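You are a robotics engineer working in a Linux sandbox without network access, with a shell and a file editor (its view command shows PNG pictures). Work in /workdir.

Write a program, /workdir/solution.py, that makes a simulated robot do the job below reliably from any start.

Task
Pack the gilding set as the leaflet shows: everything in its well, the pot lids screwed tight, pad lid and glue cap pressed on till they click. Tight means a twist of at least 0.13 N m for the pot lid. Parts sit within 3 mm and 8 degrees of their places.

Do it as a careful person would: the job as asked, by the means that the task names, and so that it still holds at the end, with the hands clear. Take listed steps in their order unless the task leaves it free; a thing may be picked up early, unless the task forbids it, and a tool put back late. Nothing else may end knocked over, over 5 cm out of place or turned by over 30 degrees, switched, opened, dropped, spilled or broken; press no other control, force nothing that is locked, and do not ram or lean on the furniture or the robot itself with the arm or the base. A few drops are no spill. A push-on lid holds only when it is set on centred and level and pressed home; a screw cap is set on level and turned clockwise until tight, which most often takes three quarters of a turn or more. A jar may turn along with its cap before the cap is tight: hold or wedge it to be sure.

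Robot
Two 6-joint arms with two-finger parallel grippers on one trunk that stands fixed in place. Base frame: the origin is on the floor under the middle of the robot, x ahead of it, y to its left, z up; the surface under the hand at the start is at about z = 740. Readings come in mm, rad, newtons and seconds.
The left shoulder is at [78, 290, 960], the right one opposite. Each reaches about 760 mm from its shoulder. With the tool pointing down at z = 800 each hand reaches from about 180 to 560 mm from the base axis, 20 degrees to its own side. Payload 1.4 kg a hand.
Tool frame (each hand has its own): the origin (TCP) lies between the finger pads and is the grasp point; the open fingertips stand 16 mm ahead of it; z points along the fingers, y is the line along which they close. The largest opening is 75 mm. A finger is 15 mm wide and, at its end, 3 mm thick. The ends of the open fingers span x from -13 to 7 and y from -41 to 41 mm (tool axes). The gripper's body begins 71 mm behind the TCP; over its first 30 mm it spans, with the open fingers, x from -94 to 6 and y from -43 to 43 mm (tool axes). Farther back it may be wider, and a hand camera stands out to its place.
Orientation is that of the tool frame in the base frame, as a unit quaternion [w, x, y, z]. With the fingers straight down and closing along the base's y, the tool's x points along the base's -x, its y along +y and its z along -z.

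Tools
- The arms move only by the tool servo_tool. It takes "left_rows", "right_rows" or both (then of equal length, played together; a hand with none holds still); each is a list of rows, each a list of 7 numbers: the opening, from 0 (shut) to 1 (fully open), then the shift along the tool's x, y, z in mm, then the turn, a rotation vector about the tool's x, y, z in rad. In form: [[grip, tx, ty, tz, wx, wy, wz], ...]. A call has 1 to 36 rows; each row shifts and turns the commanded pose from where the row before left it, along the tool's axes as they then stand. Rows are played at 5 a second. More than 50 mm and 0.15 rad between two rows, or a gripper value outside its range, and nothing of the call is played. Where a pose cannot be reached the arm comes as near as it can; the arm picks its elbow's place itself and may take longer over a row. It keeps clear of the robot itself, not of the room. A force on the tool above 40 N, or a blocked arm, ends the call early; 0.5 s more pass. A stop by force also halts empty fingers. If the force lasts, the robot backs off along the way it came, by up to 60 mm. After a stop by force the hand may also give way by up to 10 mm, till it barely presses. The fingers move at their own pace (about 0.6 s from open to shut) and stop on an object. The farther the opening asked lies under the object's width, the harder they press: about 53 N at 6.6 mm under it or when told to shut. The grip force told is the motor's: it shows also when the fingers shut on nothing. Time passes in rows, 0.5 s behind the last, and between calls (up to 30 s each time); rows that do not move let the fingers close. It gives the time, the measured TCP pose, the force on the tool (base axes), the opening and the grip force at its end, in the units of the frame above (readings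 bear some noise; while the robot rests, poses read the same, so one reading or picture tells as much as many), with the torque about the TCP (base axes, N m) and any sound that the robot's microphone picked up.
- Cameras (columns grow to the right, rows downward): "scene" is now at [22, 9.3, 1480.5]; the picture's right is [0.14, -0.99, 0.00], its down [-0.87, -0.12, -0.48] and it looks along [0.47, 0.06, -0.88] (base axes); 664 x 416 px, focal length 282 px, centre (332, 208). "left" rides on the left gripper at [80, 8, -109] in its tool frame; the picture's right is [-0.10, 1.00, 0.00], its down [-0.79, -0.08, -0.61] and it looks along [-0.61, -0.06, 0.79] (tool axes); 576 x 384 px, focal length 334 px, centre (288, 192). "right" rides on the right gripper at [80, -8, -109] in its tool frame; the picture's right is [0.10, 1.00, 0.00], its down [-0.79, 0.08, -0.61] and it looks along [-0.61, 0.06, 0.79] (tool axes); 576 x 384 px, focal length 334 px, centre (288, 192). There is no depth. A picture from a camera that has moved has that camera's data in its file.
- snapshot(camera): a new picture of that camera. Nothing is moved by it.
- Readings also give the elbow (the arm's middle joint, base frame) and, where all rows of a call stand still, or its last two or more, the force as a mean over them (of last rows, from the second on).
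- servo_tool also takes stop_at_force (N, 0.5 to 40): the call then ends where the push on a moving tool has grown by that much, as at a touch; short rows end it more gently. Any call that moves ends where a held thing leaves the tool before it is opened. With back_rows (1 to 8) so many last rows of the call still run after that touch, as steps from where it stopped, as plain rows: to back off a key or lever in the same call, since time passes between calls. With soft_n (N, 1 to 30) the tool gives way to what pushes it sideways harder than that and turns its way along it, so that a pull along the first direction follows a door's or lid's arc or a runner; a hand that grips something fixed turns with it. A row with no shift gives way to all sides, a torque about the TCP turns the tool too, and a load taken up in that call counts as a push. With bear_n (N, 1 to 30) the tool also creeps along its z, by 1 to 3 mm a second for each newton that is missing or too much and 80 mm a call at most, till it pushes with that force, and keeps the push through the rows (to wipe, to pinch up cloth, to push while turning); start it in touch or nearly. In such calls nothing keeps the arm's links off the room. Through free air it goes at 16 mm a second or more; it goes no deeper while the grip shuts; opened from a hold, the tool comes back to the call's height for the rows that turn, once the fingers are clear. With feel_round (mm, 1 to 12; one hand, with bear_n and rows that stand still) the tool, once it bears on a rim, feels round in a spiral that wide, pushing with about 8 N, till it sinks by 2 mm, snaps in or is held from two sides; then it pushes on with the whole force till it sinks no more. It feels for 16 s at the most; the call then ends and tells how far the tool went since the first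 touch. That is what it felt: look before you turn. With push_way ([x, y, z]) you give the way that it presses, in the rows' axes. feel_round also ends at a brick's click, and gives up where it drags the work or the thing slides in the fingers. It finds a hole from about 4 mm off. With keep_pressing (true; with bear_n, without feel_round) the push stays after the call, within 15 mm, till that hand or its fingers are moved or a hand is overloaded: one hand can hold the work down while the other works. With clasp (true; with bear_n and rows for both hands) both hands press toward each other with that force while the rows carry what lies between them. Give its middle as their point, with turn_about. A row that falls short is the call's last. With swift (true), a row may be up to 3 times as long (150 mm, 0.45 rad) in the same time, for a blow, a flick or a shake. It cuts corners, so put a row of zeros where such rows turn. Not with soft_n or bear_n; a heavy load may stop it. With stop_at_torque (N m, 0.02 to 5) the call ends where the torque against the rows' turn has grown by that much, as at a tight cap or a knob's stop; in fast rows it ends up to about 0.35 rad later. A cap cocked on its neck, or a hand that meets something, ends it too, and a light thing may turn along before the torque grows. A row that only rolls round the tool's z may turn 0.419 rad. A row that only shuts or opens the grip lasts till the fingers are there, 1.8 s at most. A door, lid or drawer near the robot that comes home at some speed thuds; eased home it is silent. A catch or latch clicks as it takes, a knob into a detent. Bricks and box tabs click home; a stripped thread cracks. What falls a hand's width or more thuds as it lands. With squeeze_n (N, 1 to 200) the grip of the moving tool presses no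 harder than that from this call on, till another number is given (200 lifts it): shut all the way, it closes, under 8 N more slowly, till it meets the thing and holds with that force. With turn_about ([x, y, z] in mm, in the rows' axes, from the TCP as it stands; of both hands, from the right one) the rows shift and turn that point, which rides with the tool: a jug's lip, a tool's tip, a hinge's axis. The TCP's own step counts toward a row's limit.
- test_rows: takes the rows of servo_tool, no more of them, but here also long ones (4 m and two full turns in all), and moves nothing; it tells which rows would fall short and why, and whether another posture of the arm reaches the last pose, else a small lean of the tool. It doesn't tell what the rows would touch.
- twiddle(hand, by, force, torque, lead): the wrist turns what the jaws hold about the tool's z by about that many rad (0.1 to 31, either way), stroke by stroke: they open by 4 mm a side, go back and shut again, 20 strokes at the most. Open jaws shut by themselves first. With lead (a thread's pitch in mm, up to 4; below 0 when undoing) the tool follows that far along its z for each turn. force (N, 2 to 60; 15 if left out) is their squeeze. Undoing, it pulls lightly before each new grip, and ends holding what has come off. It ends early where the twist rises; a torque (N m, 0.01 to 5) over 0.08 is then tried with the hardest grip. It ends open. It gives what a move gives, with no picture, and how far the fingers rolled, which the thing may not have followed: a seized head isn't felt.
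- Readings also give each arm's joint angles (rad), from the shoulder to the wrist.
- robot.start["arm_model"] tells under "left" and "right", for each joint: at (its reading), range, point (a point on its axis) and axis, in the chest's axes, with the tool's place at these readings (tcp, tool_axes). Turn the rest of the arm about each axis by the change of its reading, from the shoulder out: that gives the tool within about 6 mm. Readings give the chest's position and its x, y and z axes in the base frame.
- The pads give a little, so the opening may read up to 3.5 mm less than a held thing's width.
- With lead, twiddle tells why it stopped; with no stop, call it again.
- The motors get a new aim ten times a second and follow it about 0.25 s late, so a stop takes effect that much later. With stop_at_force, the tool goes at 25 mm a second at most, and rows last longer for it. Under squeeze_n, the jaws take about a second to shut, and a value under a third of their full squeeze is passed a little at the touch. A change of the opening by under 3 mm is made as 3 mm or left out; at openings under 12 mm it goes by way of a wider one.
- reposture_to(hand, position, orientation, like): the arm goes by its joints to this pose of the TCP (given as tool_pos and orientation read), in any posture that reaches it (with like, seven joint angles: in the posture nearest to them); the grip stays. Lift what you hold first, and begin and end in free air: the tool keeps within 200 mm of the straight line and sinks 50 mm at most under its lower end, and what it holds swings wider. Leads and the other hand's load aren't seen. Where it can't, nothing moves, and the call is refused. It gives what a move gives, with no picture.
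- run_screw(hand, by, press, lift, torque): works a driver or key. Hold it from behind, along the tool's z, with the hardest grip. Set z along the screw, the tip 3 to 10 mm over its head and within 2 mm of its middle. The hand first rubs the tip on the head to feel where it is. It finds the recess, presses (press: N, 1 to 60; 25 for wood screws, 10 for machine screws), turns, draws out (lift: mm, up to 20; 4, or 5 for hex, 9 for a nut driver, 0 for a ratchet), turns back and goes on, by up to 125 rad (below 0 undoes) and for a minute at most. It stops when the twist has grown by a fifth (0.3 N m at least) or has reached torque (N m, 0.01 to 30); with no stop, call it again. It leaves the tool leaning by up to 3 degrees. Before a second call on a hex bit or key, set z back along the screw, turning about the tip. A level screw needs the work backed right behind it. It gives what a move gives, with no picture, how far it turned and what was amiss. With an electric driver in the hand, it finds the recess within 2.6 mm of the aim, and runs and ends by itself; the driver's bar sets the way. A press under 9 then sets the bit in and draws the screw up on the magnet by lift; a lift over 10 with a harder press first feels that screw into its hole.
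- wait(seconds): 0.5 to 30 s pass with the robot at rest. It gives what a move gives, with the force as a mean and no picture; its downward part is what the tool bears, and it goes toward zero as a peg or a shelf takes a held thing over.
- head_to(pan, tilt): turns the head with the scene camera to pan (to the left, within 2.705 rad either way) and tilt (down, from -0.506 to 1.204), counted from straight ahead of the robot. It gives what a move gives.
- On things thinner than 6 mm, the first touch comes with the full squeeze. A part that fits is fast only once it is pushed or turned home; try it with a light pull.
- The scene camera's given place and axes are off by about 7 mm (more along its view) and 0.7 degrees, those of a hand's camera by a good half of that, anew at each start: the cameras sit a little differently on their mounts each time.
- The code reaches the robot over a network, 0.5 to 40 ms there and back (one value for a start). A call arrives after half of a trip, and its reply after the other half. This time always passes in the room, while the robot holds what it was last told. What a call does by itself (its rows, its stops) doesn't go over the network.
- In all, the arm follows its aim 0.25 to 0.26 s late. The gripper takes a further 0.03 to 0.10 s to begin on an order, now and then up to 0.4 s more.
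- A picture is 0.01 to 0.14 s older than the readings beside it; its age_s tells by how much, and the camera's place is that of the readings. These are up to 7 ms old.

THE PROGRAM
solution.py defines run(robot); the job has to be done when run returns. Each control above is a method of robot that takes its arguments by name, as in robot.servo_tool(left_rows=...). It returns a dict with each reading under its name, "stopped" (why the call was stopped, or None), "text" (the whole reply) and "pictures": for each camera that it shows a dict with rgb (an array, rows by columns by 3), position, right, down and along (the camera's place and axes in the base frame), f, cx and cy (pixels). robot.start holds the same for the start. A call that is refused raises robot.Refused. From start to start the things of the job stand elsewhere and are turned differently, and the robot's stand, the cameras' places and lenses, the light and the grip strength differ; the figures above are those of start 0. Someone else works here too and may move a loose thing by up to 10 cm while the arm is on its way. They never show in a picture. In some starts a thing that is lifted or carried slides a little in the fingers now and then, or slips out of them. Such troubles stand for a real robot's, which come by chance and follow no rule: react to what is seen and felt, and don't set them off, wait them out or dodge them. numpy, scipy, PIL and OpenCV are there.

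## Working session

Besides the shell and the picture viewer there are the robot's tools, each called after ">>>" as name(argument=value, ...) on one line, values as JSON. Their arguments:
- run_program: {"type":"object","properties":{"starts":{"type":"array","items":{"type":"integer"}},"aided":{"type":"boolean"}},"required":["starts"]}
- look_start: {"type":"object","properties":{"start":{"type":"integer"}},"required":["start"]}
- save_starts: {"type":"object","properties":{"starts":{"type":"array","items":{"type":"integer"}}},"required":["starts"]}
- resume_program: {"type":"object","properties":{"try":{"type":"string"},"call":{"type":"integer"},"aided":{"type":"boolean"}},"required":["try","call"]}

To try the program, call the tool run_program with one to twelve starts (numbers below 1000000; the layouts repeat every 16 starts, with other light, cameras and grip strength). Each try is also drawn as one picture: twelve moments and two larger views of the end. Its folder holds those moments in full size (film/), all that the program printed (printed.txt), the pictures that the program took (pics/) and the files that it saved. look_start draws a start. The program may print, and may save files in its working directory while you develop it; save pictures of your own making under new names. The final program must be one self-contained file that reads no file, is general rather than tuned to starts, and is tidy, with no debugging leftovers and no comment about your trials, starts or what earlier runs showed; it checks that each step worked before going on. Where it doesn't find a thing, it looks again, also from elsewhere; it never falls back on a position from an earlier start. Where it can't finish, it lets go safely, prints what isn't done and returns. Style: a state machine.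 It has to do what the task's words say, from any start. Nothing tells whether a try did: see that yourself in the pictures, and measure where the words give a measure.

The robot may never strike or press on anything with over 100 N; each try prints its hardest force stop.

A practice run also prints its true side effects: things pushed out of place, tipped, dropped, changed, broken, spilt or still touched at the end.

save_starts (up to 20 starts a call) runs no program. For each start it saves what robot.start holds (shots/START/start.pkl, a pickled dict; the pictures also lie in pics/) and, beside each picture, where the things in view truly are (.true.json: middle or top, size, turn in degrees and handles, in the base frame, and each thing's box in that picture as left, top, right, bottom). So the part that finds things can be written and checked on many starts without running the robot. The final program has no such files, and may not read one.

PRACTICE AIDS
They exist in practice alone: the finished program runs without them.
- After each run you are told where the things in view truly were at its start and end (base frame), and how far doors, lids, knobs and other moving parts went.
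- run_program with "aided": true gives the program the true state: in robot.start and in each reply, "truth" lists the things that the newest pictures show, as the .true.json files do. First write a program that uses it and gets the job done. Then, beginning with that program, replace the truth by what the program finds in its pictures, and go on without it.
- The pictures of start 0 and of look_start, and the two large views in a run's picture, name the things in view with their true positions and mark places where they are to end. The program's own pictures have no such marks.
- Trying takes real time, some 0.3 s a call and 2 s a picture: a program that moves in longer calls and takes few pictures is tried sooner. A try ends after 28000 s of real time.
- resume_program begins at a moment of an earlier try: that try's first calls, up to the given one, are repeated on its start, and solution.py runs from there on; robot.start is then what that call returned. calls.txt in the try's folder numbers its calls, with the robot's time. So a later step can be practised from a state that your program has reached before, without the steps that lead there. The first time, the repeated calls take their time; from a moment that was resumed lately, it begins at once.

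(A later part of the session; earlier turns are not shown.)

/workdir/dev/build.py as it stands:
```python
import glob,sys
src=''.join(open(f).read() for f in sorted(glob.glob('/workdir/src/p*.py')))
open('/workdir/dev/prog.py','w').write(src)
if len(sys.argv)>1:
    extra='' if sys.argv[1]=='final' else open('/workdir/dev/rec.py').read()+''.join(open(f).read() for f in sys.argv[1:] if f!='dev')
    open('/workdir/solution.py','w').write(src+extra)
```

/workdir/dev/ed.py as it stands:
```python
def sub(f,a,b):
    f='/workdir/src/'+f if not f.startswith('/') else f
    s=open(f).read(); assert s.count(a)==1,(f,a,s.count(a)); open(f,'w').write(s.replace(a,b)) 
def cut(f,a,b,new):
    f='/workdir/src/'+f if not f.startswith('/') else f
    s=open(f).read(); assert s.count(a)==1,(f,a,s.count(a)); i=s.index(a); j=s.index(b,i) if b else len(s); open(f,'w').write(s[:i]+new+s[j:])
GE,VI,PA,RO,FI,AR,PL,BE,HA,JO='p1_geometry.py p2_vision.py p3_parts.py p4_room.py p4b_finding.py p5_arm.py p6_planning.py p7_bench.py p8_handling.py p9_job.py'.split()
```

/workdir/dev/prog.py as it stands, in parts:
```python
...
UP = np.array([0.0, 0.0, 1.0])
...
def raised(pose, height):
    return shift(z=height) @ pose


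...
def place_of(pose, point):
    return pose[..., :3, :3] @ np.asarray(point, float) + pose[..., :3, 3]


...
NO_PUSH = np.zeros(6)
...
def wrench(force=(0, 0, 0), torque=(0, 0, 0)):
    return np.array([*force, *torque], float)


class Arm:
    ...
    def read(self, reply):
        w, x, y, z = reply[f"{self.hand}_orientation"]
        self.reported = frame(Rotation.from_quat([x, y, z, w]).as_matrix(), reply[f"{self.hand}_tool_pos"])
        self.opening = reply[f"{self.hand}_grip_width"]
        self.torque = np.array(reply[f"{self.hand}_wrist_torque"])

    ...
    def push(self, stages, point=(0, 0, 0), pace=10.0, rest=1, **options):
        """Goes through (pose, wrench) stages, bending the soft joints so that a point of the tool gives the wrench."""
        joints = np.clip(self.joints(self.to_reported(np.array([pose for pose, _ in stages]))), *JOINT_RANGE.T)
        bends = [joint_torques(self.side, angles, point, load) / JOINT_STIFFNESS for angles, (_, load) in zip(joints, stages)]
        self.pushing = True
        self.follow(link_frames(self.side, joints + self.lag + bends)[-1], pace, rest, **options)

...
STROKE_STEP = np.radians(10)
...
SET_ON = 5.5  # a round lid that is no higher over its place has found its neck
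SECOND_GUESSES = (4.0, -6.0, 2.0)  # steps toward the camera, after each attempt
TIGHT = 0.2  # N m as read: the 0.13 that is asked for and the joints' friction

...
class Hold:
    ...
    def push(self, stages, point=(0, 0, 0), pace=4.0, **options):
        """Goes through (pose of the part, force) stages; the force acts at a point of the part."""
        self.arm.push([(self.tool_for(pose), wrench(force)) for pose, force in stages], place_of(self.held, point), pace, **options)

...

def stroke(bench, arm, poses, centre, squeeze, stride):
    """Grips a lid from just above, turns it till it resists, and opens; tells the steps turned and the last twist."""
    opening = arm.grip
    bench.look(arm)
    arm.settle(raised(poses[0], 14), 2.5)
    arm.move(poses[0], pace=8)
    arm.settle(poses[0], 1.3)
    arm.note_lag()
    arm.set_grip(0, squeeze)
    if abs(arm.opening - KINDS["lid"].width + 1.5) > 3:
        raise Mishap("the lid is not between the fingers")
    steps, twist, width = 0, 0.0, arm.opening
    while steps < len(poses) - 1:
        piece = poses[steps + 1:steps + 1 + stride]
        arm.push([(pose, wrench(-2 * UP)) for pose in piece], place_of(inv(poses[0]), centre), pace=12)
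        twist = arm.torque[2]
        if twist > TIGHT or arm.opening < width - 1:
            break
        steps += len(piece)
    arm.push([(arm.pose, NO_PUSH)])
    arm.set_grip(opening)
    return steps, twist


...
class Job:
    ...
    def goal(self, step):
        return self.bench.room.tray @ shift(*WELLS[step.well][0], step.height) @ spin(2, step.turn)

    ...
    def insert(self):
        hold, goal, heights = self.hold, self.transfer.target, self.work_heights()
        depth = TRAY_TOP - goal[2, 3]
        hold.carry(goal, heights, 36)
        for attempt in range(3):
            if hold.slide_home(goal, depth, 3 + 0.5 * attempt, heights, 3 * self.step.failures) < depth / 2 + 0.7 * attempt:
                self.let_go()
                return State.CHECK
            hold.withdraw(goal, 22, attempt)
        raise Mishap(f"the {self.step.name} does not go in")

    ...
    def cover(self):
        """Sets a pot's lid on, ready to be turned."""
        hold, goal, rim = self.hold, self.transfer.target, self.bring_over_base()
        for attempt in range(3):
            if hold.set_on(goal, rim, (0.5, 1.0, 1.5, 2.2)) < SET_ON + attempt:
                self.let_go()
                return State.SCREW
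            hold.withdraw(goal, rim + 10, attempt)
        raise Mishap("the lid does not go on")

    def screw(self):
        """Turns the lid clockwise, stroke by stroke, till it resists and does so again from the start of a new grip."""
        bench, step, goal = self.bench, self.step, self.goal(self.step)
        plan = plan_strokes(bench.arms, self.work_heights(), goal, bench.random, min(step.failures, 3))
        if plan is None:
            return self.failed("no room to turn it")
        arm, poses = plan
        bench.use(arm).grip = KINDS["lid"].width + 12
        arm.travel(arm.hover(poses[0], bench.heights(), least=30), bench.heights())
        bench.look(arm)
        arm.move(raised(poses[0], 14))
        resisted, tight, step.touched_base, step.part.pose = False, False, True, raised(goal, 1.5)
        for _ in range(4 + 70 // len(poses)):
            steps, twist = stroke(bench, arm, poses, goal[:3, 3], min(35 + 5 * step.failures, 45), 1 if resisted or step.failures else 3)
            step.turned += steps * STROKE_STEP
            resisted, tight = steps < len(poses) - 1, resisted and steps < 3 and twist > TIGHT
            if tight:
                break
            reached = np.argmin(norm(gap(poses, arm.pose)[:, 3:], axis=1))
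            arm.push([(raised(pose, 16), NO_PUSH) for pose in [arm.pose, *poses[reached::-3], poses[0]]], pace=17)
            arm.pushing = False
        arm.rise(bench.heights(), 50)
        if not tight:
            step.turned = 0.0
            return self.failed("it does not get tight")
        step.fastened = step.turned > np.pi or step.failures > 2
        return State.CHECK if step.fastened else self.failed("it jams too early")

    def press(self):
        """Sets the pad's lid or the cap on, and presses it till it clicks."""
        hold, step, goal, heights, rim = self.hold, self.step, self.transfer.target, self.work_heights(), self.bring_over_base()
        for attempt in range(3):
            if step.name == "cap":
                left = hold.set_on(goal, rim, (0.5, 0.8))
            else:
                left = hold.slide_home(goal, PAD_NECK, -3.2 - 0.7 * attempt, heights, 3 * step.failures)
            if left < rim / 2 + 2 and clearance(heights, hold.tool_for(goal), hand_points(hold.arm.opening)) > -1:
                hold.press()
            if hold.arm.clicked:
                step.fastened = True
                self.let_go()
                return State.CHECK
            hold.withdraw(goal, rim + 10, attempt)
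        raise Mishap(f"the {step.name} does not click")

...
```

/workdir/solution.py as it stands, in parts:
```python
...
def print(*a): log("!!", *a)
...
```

```bash
cd /workdir/dev; cat > e47.py <<'E'
from ed import *
sub(HA,'SECOND_GUESSES = (4.0, -6.0, 2.0)  # steps toward the camera, after each attempt\nTIGHT = 0.2  # N m as read: the 0.13 that is asked for and the joints\' friction',
'''SECOND_GUESSES = (0.0, 4.0, -6.0, 2.0)  # steps toward the camera, after each attempt to fit a part
ATTEMPTS = range(len(SECOND_GUESSES))
SNUG, TIGHT, FIRM = 0.14, 0.2, 0.35  # N m as read; TIGHT is the 0.13 that is asked for and the joints' friction''')
cut(HA,'def stroke(bench','    opening = arm.grip','''def stroke(bench, arm, poses, centre, squeeze, wary):
    """Grips a lid from just above, turns it till it resists, and opens; tells the steps turned and the twist at the end."""
''')
cut(HA,'    steps, twist, width = 0','    arm.push([(arm.pose, NO_PUSH)])','''    steps, twists, width = 0, [0.0], arm.opening
    while steps < len(poses) - 1:
        piece = poses[steps + 1:steps + (2 if wary or twists[-1] > SNUG else 4)]
        arm.push([(pose, wrench(-2 * UP)) for pose in piece], place_of(inv(poses[0]), centre), pace=12)
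        twists.append(arm.torque[2])
        if twists[-1] > FIRM or min(twists[-3:]) > TIGHT or arm.opening < width - 1:
            break
        steps += len(piece)
''')
sub(HA,'    return steps, twist','    return steps, max(twists[-2:])')
cut(JO,'        resisted, tight, step.touched_base','            if tight:','''        step.touched_base, step.part.pose = True, raised(goal, 1.5)
        wary, resisted, tight = step.failures > 0, False, False
        for _ in range(4 + 70 // len(poses)):
            steps, twist = stroke(bench, arm, poses, goal[:3, 3], min(35 + 5 * step.failures, 45), wary)
            step.turned += steps * STROKE_STEP
            stopped = steps < len(poses) - 1
            wary, resisted, tight = stopped or twist > SNUG, twist > TIGHT, resisted and stopped and steps < 4 and twist > TIGHT
''')
s=open('/workdir/src/'+JO).read().replace('for attempt in range(3):','for attempt in ATTEMPTS:'); open('/workdir/src/'+JO,'w').write(s)
sub(JO,'3 + 0.5 * attempt, heights, 3 * self.step.failures) < depth / 2 + 0.7 * attempt','3 + 0.3 * attempt, heights, 3 * self.step.failures) < depth / 2 + 0.5 * attempt')
sub(JO,'< SET_ON + attempt','< SET_ON + 0.6 * attempt')
sub(JO,'-3.2 - 0.7 * attempt','-3.2 - 0.5 * attempt')
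E
./py e47.py; ./py build.py dev;  cd ../runs; show(){ awk -v s="$2" 'index($0,s)==1{p=1;print;next} /^[A-Z]/{p=0} p' $1/log.txt | grep -v "stops so far" | sed -E 's/drift \[[^]]*\]//; s/ F \[.*//; s/moved \[[^]]*\]//' | cut -c1-130; }; show 034_start86 "PRESS [658]"; show 034_start88 "PRESS [683]"
```

```text
PRESS [658] t1092 real1558 pad lid onto the pad
   watch pad lid v660  s0.89 n105  est-true [-0.5 -1.3  0.5] tilt 0/0 yaw 179/-1
   watch pad lid v662  s1.03 n119  est-true [ 0.3 -1.8  0.1] tilt 8/8 yaw -179/1
   watch pad lid v664  s1.03 n119  est-true [-0.3 -1.3 -0.2] tilt 9/9 yaw -179/1
     push [665] [-0.  -0.  -0.7] err [-2.4  3.1  4.9 -6.  -6.2  0.3]
     push [666] [-0.  -0.  -0.7] err [-2.   3.6  4.6 -5.8 -6.3  0.2]
     push [667] [-0.  -0.  -0.7] err [-1.5  4.   4.8 -5.6 -6.5  0.2]
     push [668] [ 0.8 -0.9 -0.7] err [ 3.   1.2  5.5 -5.6 -6.7 -0.2]
     push [669] [ 0.6 -0.6 -1. ] err [ 2.3  3.1  9.1  0.6 -1.  -0.1]
     push [670] [-0. -0. -3.] err [ 1.9  3.5  8.7  0.7 -0.7  0. ]
     push [671] [-0. -0. -2.] err [ 3.7  4.5  9.1  1.5 -0.7 -0. ]
     push [672] [-0. -0. -2.] err [ 3.3  6.3  8.9  1.4 -0.9  0.4]
     push [673] [0. 0. 0.] err [-3.1 -0.7 11.  -0.1  0.5  0.3]
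   watch pad lid v674  s1.00 n116  est-true [ 0.1 -1.6  0.3] tilt 1/1 yaw 180/1
   watch pad lid v675  s0.96 n110  est-true [ 0.3 -5.3  1.7] tilt 1/1 yaw 180/1
   watch pad lid v677  s0.78 n89  est-true [ 0.4 -5.   1.1] tilt 8/8 yaw 180/0
   watch pad lid v679  s0.77 n88  est-true [-0.1 -5.2  1.4] tilt 9/8 yaw 180/0
     push [680] [-0.  -0.  -0.7] err [-0.9 -0.3  8.5  6.6 -6.8  0.1]
     push [681] [-0.  -0.  -0.7] err [-0.6 -0.1  8.5  6.7 -6.8  0. ]
     push [682] [-0.  -0.  -0.7] err [-0.3  0.2  8.5  6.8 -6.9  0. ]
     push [683] [ 0.9  0.8 -0.7] err [ 6.5  6.1  9.8  7.5 -7.9  0. ]
     push [684] [ 0.6  0.6 -1. ] err [ 6.9  6.8 10.1  1.8 -2.4  0.2]
     push [685] [-0. -0. -3.] err [ 5.2  6.1 10.7  1.6 -1.7  0.1]
     push [686] [-0. -0. -2.] err [ 5.2  5.6 10.4  1.7 -1.4  0.1]
     push [687] [-0. -0. -2.] err [ 4.3  5.  10.5  1.6 -1.2 -0. ]
     push [688] [0. 0. 0.] err [-1.9 -1.2 15.4 -0.3  0.5 -0. ]
   watch pad lid v689  s0.95 n109  est-true [ 0.5 -4.5  1.1] tilt 1/1 yaw 180/0
   watch pad lid v690  s0.97 n116  est-true [ 0.1  1.1 -0.9] tilt 1/1 yaw 180/0
   watch pad lid v692  s0.67 n81  est-true [-0.4  0.6 -0.3] tilt 8/8 yaw -179/1
   watch pad lid v694  s0.66 n80  est-true [-0.3  0.6 -0.4] tilt 9/9 yaw -180/1
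     push [697] [-0.  -0.  -0.7] err [ 3.1 -3.9  3.9  6.1  6.  -0.1]
     push [698] [-0.  -0.  -0.7] err [ 3.4 -3.6  3.9  6.2  6.  -0.1]
     push [699] [-0.  -0.  -0.7] err [ 3.7 -3.3  3.4  6.2  6.  -0.1]
     push [700] [-0.8  0.9 -0.7] err [-0.1  1.8  3.9  6.8  6.3  0.1]
     push [701] [-0.6  0.6 -1. ] err [0.1 3.3 2.5 1.2 0.4 0.4]
     push [702] [-0. -0. -3.] err [ 1.2  1.9  2.7  0.9 -0.  -0.1]
     push [703] [-0. -0. -2.] err [ 1.9  1.9  2.9  0.7 -0.3  0.1]
     push [704] [-0. -0. -2.] err [ 1.4  0.8  2.9  0.3 -0.5 -0.2]
     push [705] [-0. -0. -5.] err [ 1.6  0.1  2.2  0.3 -0.6 -0.4]
     push [706] [-0. -0. -8.] err [ 1.5 -0.8  1.6  0.2 -0.6 -0.5]
     push [707] [ -0.  -0. -11.] err [ 1.5 -1.3  0.8  0.  -0.5 -0.8]
  [708 1179.8] servo_tool {'squeeze_n': 25} STOP: None | heard: snap
     push [708] [ -0.  -0. -14.] err [ 0.9 -3.6 -4.3 -0.6 -0.3 -1.1]
     push [709] [-0. -0. -1.] err [ 0.9  0.4 -1.6  0.4 -0.6 -0.2]
     push [710] [-0.  -0.  -0.4] err [ 0.4  0.6 -1.6  0.7 -0.5 -0.2]
PRESS [683] t1183 real1580 pad lid onto the pad
   watch pad lid v685  s0.96 n101  est-true [-0.8 -0.8 -0.8] tilt 1/1 yaw 0/0
   watch pad lid v687  s0.86 n91  est-true [-0.5 -0.6 -1.7] tilt 8/7 yaw -0/0
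   watch pad lid v689  s0.92 n98  est-true [-1.  -1.2 -1.8] tilt 9/8 yaw 1/1
     push [692] [-0.  -0.  -0.7] err [ 1.2 -1.3  0.   6.2  6.   0. ]
     push [693] [-0.9  0.8 -0.7] err [-2.7  2.  -1.6  6.7  6.6  0.2]
     push [694] [-0.6  0.6 -1. ] err [-1.7  0.4  1.8  0.6  0.4  0.1]
     push [695] [-0. -0. -3.] err [-1.2  0.5  2.   0.5  0.2  0.2]
     push [696] [-0. -0. -2.] err [ 0.1 -1.5  2.3 -0.3 -0.2  0. ]
     push [697] [-0. -0. -2.] err [ 1.1 -1.5  2.5 -0.5 -0.4  0.2]
     push [698] [-0. -0. -5.] err [ 0.8 -1.8  2.4 -0.3 -0.4  0.2]
     push [699] [-0. -0. -8.] err [ 0.5 -1.7  1.8 -0.1 -0.4  0.2]
     push [700] [ -0.  -0. -11.] err [ 0.3 -1.5  1.4 -0.1 -0.5  0.6]
     push [701] [ -0.  -0. -14.] err [ 0.  -1.2  0.8  0.1 -0.6  0.7]
     push [702] [ -0.  -0. -17.] err [-0.  -0.9  0.6  0.3 -0.6  0.9]
     push [703] [ -0.  -0. -20.] err [-0.4 -0.9  0.4  0.3 -0.5  1.2]
     push [704] [ -0.  -0. -23.] err [-0.8 -0.3  0.1  0.3 -0.5  1.3]
     push [705] [ -0.  -0. -26.] err [-3.3  0.5 -1.8  0.6 -0.4  1.8]
     push [706] [ -0.  -0. -29.] err [-5.1  0.7 -4.6  0.7 -0.1  2.1]
     push [707] [ -0.  -0. -32.] err [-5.5  0.7 -5.   0.7 -0.2  2.4]
     push [708] [-0. -0. -1.] err [ 0.7 -2.2  2.6 -0.3 -0.8  0.5]
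     push [709] [0. 0. 0.] err [-4.6 -1.2 14.2 -0.   0.8  0.1]
   watch pad lid v710  s0.83 n88  est-true [-0.6 -0.5 -0.9] tilt 1/1 yaw 0/0
   watch pad lid v711  s0.84 n87  est-true [-0.5  3.2  1.1] tilt 1/1 yaw 0/0
   watch pad lid v713  s0.71 n75  est-true [-0.   3.5  1.2] tilt 9/9 yaw -0/-1
   watch pad lid v715  s0.88 n92  est-true [0.2 1.6 0.9] tilt 8/9 yaw -0/0
     push [717] [-0.  -0.  -0.7] err [ 2.7  3.2  5.1 -6.3  6.1 -0.1]
     push [718] [-0.  -0.  -0.7] err [ 2.8  3.   5.2 -6.3  6.1 -0. ]
     push [719] [-0.  -0.  -0.7] err [ 2.7  2.1  4.7 -6.6  6.2 -0. ]
     push [720] [-0.8 -0.9 -0.7] err [-0.8 -1.9  3.8 -7.1  6.2 -0.2]
     push [721] [-0.6 -0.6 -1. ] err [ 0.5 -1.2  4.1 -1.1  0.1  0. ]
     push [722] [-0. -0. -3.] err [ 1.1 -0.9  4.1 -0.8 -0.  -0. ]
     push [723] [-0. -0. -2.] err [ 1.5 -1.3  4.8 -0.8 -0.2 -0. ]
     push [724] [-0. -0. -2.] err [ 2.2 -0.7  4.7 -0.8 -0.2  0.2]
     push [725] [-0. -0. -5.] err [ 1.8 -0.3  4.3 -0.7 -0.1  0. ]
     push [726] [-0. -0. -8.] err [ 1.9  0.3  3.7 -0.5 -0.  -0.3]
     push [727] [ -0.  -0. -11.] err [ 1.9  0.8  3.4 -0.4 -0.1 -0.5]
     push [728] [ -0.  -0. -14.] err [ 1.9  1.   3.  -0.3  0.1 -0.6]
     push [729] [ -0.  -0. -17.] err [ 1.7  1.3  2.8 -0.2  0.1 -0.7]
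     push [730] [ -0.  -0. -20.] err [ 1.5  1.5  2.3 -0.1  0.2 -0.8]
     push [731] [ -0.  -0. -23.] err [ 0.7  1.   2.1 -0.3  0.3 -1. ]
     push [732] [ -0.  -0. -26.] err [-1.1  1.6  0.3 -0.1  0.5 -1.1]
     push [733] [ -0.  -0. -29.] err [-2.9  1.7 -2.4 -0.2  1.1 -1.1]
     push [734] [ -0.  -0. -32.] err [-3.   2.2 -2.7  0.   1.  -1.1]
     push [735] [-0. -0. -1.] err [ 2.1 -2.2  4.2 -1.4 -0.2 -0.3]
     push [736] [0. 0. 0.] err [-2.7  0.6 13.8 -0.5  0.6 -0.1]
   watch pad lid v737  s0.84 n85  est-true [-0.7  1.1  0.4] tilt 1/1 yaw 0/0
   watch pad lid v738  s0.76 n80  est-true [-0.9 -4.4 -2.1] tilt 1/1 yaw 0/0
   watch pad lid v740  s0.84 n88  est-true [-0.6 -3.3 -3. ] tilt 8/7 yaw -1/-1
   watch pad lid v742  s0.93 n98  est-true [-0.4 -3.9 -3.2] tilt 9/9 yaw -1/-1
     push [745] [-0.  -0.  -0.7] err [-2.9 -2.7  0.6  6.1 -6.3  0.1]
     push [746] [ 0.8  0.9 -0.7] err [ 2.2  0.5 -0.5  6.5 -6.2  0.4]
     push [747] [ 0.6  0.6 -1. ] err [ 1.5 -0.9 -1.4  0.5 -0.5 -0.2]
     push [748] [-0. -0. -3.] err [ 0.3 -1.  -1.5  0.2 -0.3 -0.1]
     push [749] [-0. -0. -5.] err [ 0.9 -0.9 -1.8  0.4 -0.3 -0.1]
     push [750] [-0. -0. -8.] err [ 0.8 -0.7 -2.4  0.5 -0.3 -0.1]
     push [751] [ -0.  -0. -11.] err [ 0.7 -0.  -2.9  0.9 -0.3 -0.1]
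     push [752] [ -0.  -0. -14.] err [ 0.4 -0.4 -3.3  1.  -0.2 -0. ]
  [753 1287.6] servo_tool {'squeeze_n': 28.9} STOP: None | heard: snap
     push [753] [ -0.  -0. -17.] err [ 0.1 -0.6 -3.7  1.3 -0.   0.2]
     push [754] [-0. -0. -1.] err [ 0.3 -2.8 -2.3  0.4 -0.3  0. ]
     push [755] [-0.  -0.  -0.4] err [ 0.4 -3.1 -2.   0.4 -0.3 -0. ]
```

```bash
cd /workdir/dev; grep -n "SECOND_GUESSES =\|SNUG, TIGHT\|def is_flat\|\"ink\":" ../src/*.py | cut -c1-170; ./py build.py dev; rm -rf /tmp/src_035; cp -r ../src /tmp/src_035; ./py -c "
import ast;ast.parse(open('/workdir/solution.py').read()); import prog; print('ok')"; sed -n '/    def screw/,/    def press/p' ../src/p9_job.py; ls ../runs | tail -3; df -h /workdir | tail -1
```

```text
../src/p2_vision.py:26:        "ink": ramp(light / around, 0.7, 0.5) * ramp(around, 0.3, 0.85) * ramp(abs(blue - red), 0.7, 0.55) * ramp(abs(red), 0.36, 0.26),
../src/p4_room.py:111:    def is_flat(self, point):
../src/p8_handling.py:7:SECOND_GUESSES = (0.0, 4.0, -6.0, 2.0)  # steps toward the camera, after each attempt to fit a part
../src/p8_handling.py:9:SNUG, TIGHT, FIRM = 0.14, 0.2, 0.35  # N m as read; TIGHT is the 0.13 that is asked for and the joints' friction
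ok
    def screw(self):
        """Turns the lid clockwise, stroke by stroke, till it resists and does so again from the start of a new grip."""
        bench, step, goal = self.bench, self.step, self.goal(self.step)
        plan = plan_strokes(bench.arms, self.work_heights(), goal, bench.random, min(step.failures, 3))
        if plan is None:
            return self.failed("no room to turn it")
        arm, poses = plan
        bench.use(arm).grip = KINDS["lid"].width + 12
        arm.travel(arm.hover(poses[0], bench.heights(), least=30), bench.heights())
        bench.look(arm)
        arm.move(raised(poses[0], 14))
        step.touched_base, step.part.pose = True, raised(goal, 1.5)
        wary, resisted, tight = step.failures > 0, False, False
        for _ in range(4 + 70 // len(poses)):
            steps, twist = stroke(bench, arm, poses, goal[:3, 3], min(35 + 5 * step.failures, 45), wary)
            step.turned += steps * STROKE_STEP
            stopped = steps < len(poses) - 1
            wary, resisted, tight = stopped or twist > SNUG, twist > TIGHT, resisted and stopped and steps < 4 and twist > TIGHT
            if tight:
                break
            reached = np.argmin(norm(gap(poses, arm.pose)[:, 3:], axis=1))
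            arm.push([(raised(pose, 16), NO_PUSH) for pose in [arm.pose, *poses[reached::-3], poses[0]]], pace=17)
            arm.pushing = False
        arm.rise(bench.heights(), 50)
        if not tight:
            step.turned = 0.0
            return self.failed("it does not get tight")
        step.fastened = step.turned > np.pi or step.failures > 2
        return State.CHECK if step.fastened else self.failed("it jams too early")

    def press(self):
034_start94
034_start95
034_start96
/dev/vda        252G   29G   53G  35% /
```

```bash
cd /workdir; ls; wc -l solution.py; df -h /workdir | tail -1; ls runs | tail -5
```

```text
dev
layouts.txt
pics
runs
shots
solution.py
src
start0
v
2473 solution.py
/dev/vda        252G   29G   53G  35% /
034_start92
034_start93
034_start94
034_start95
034_start96
```

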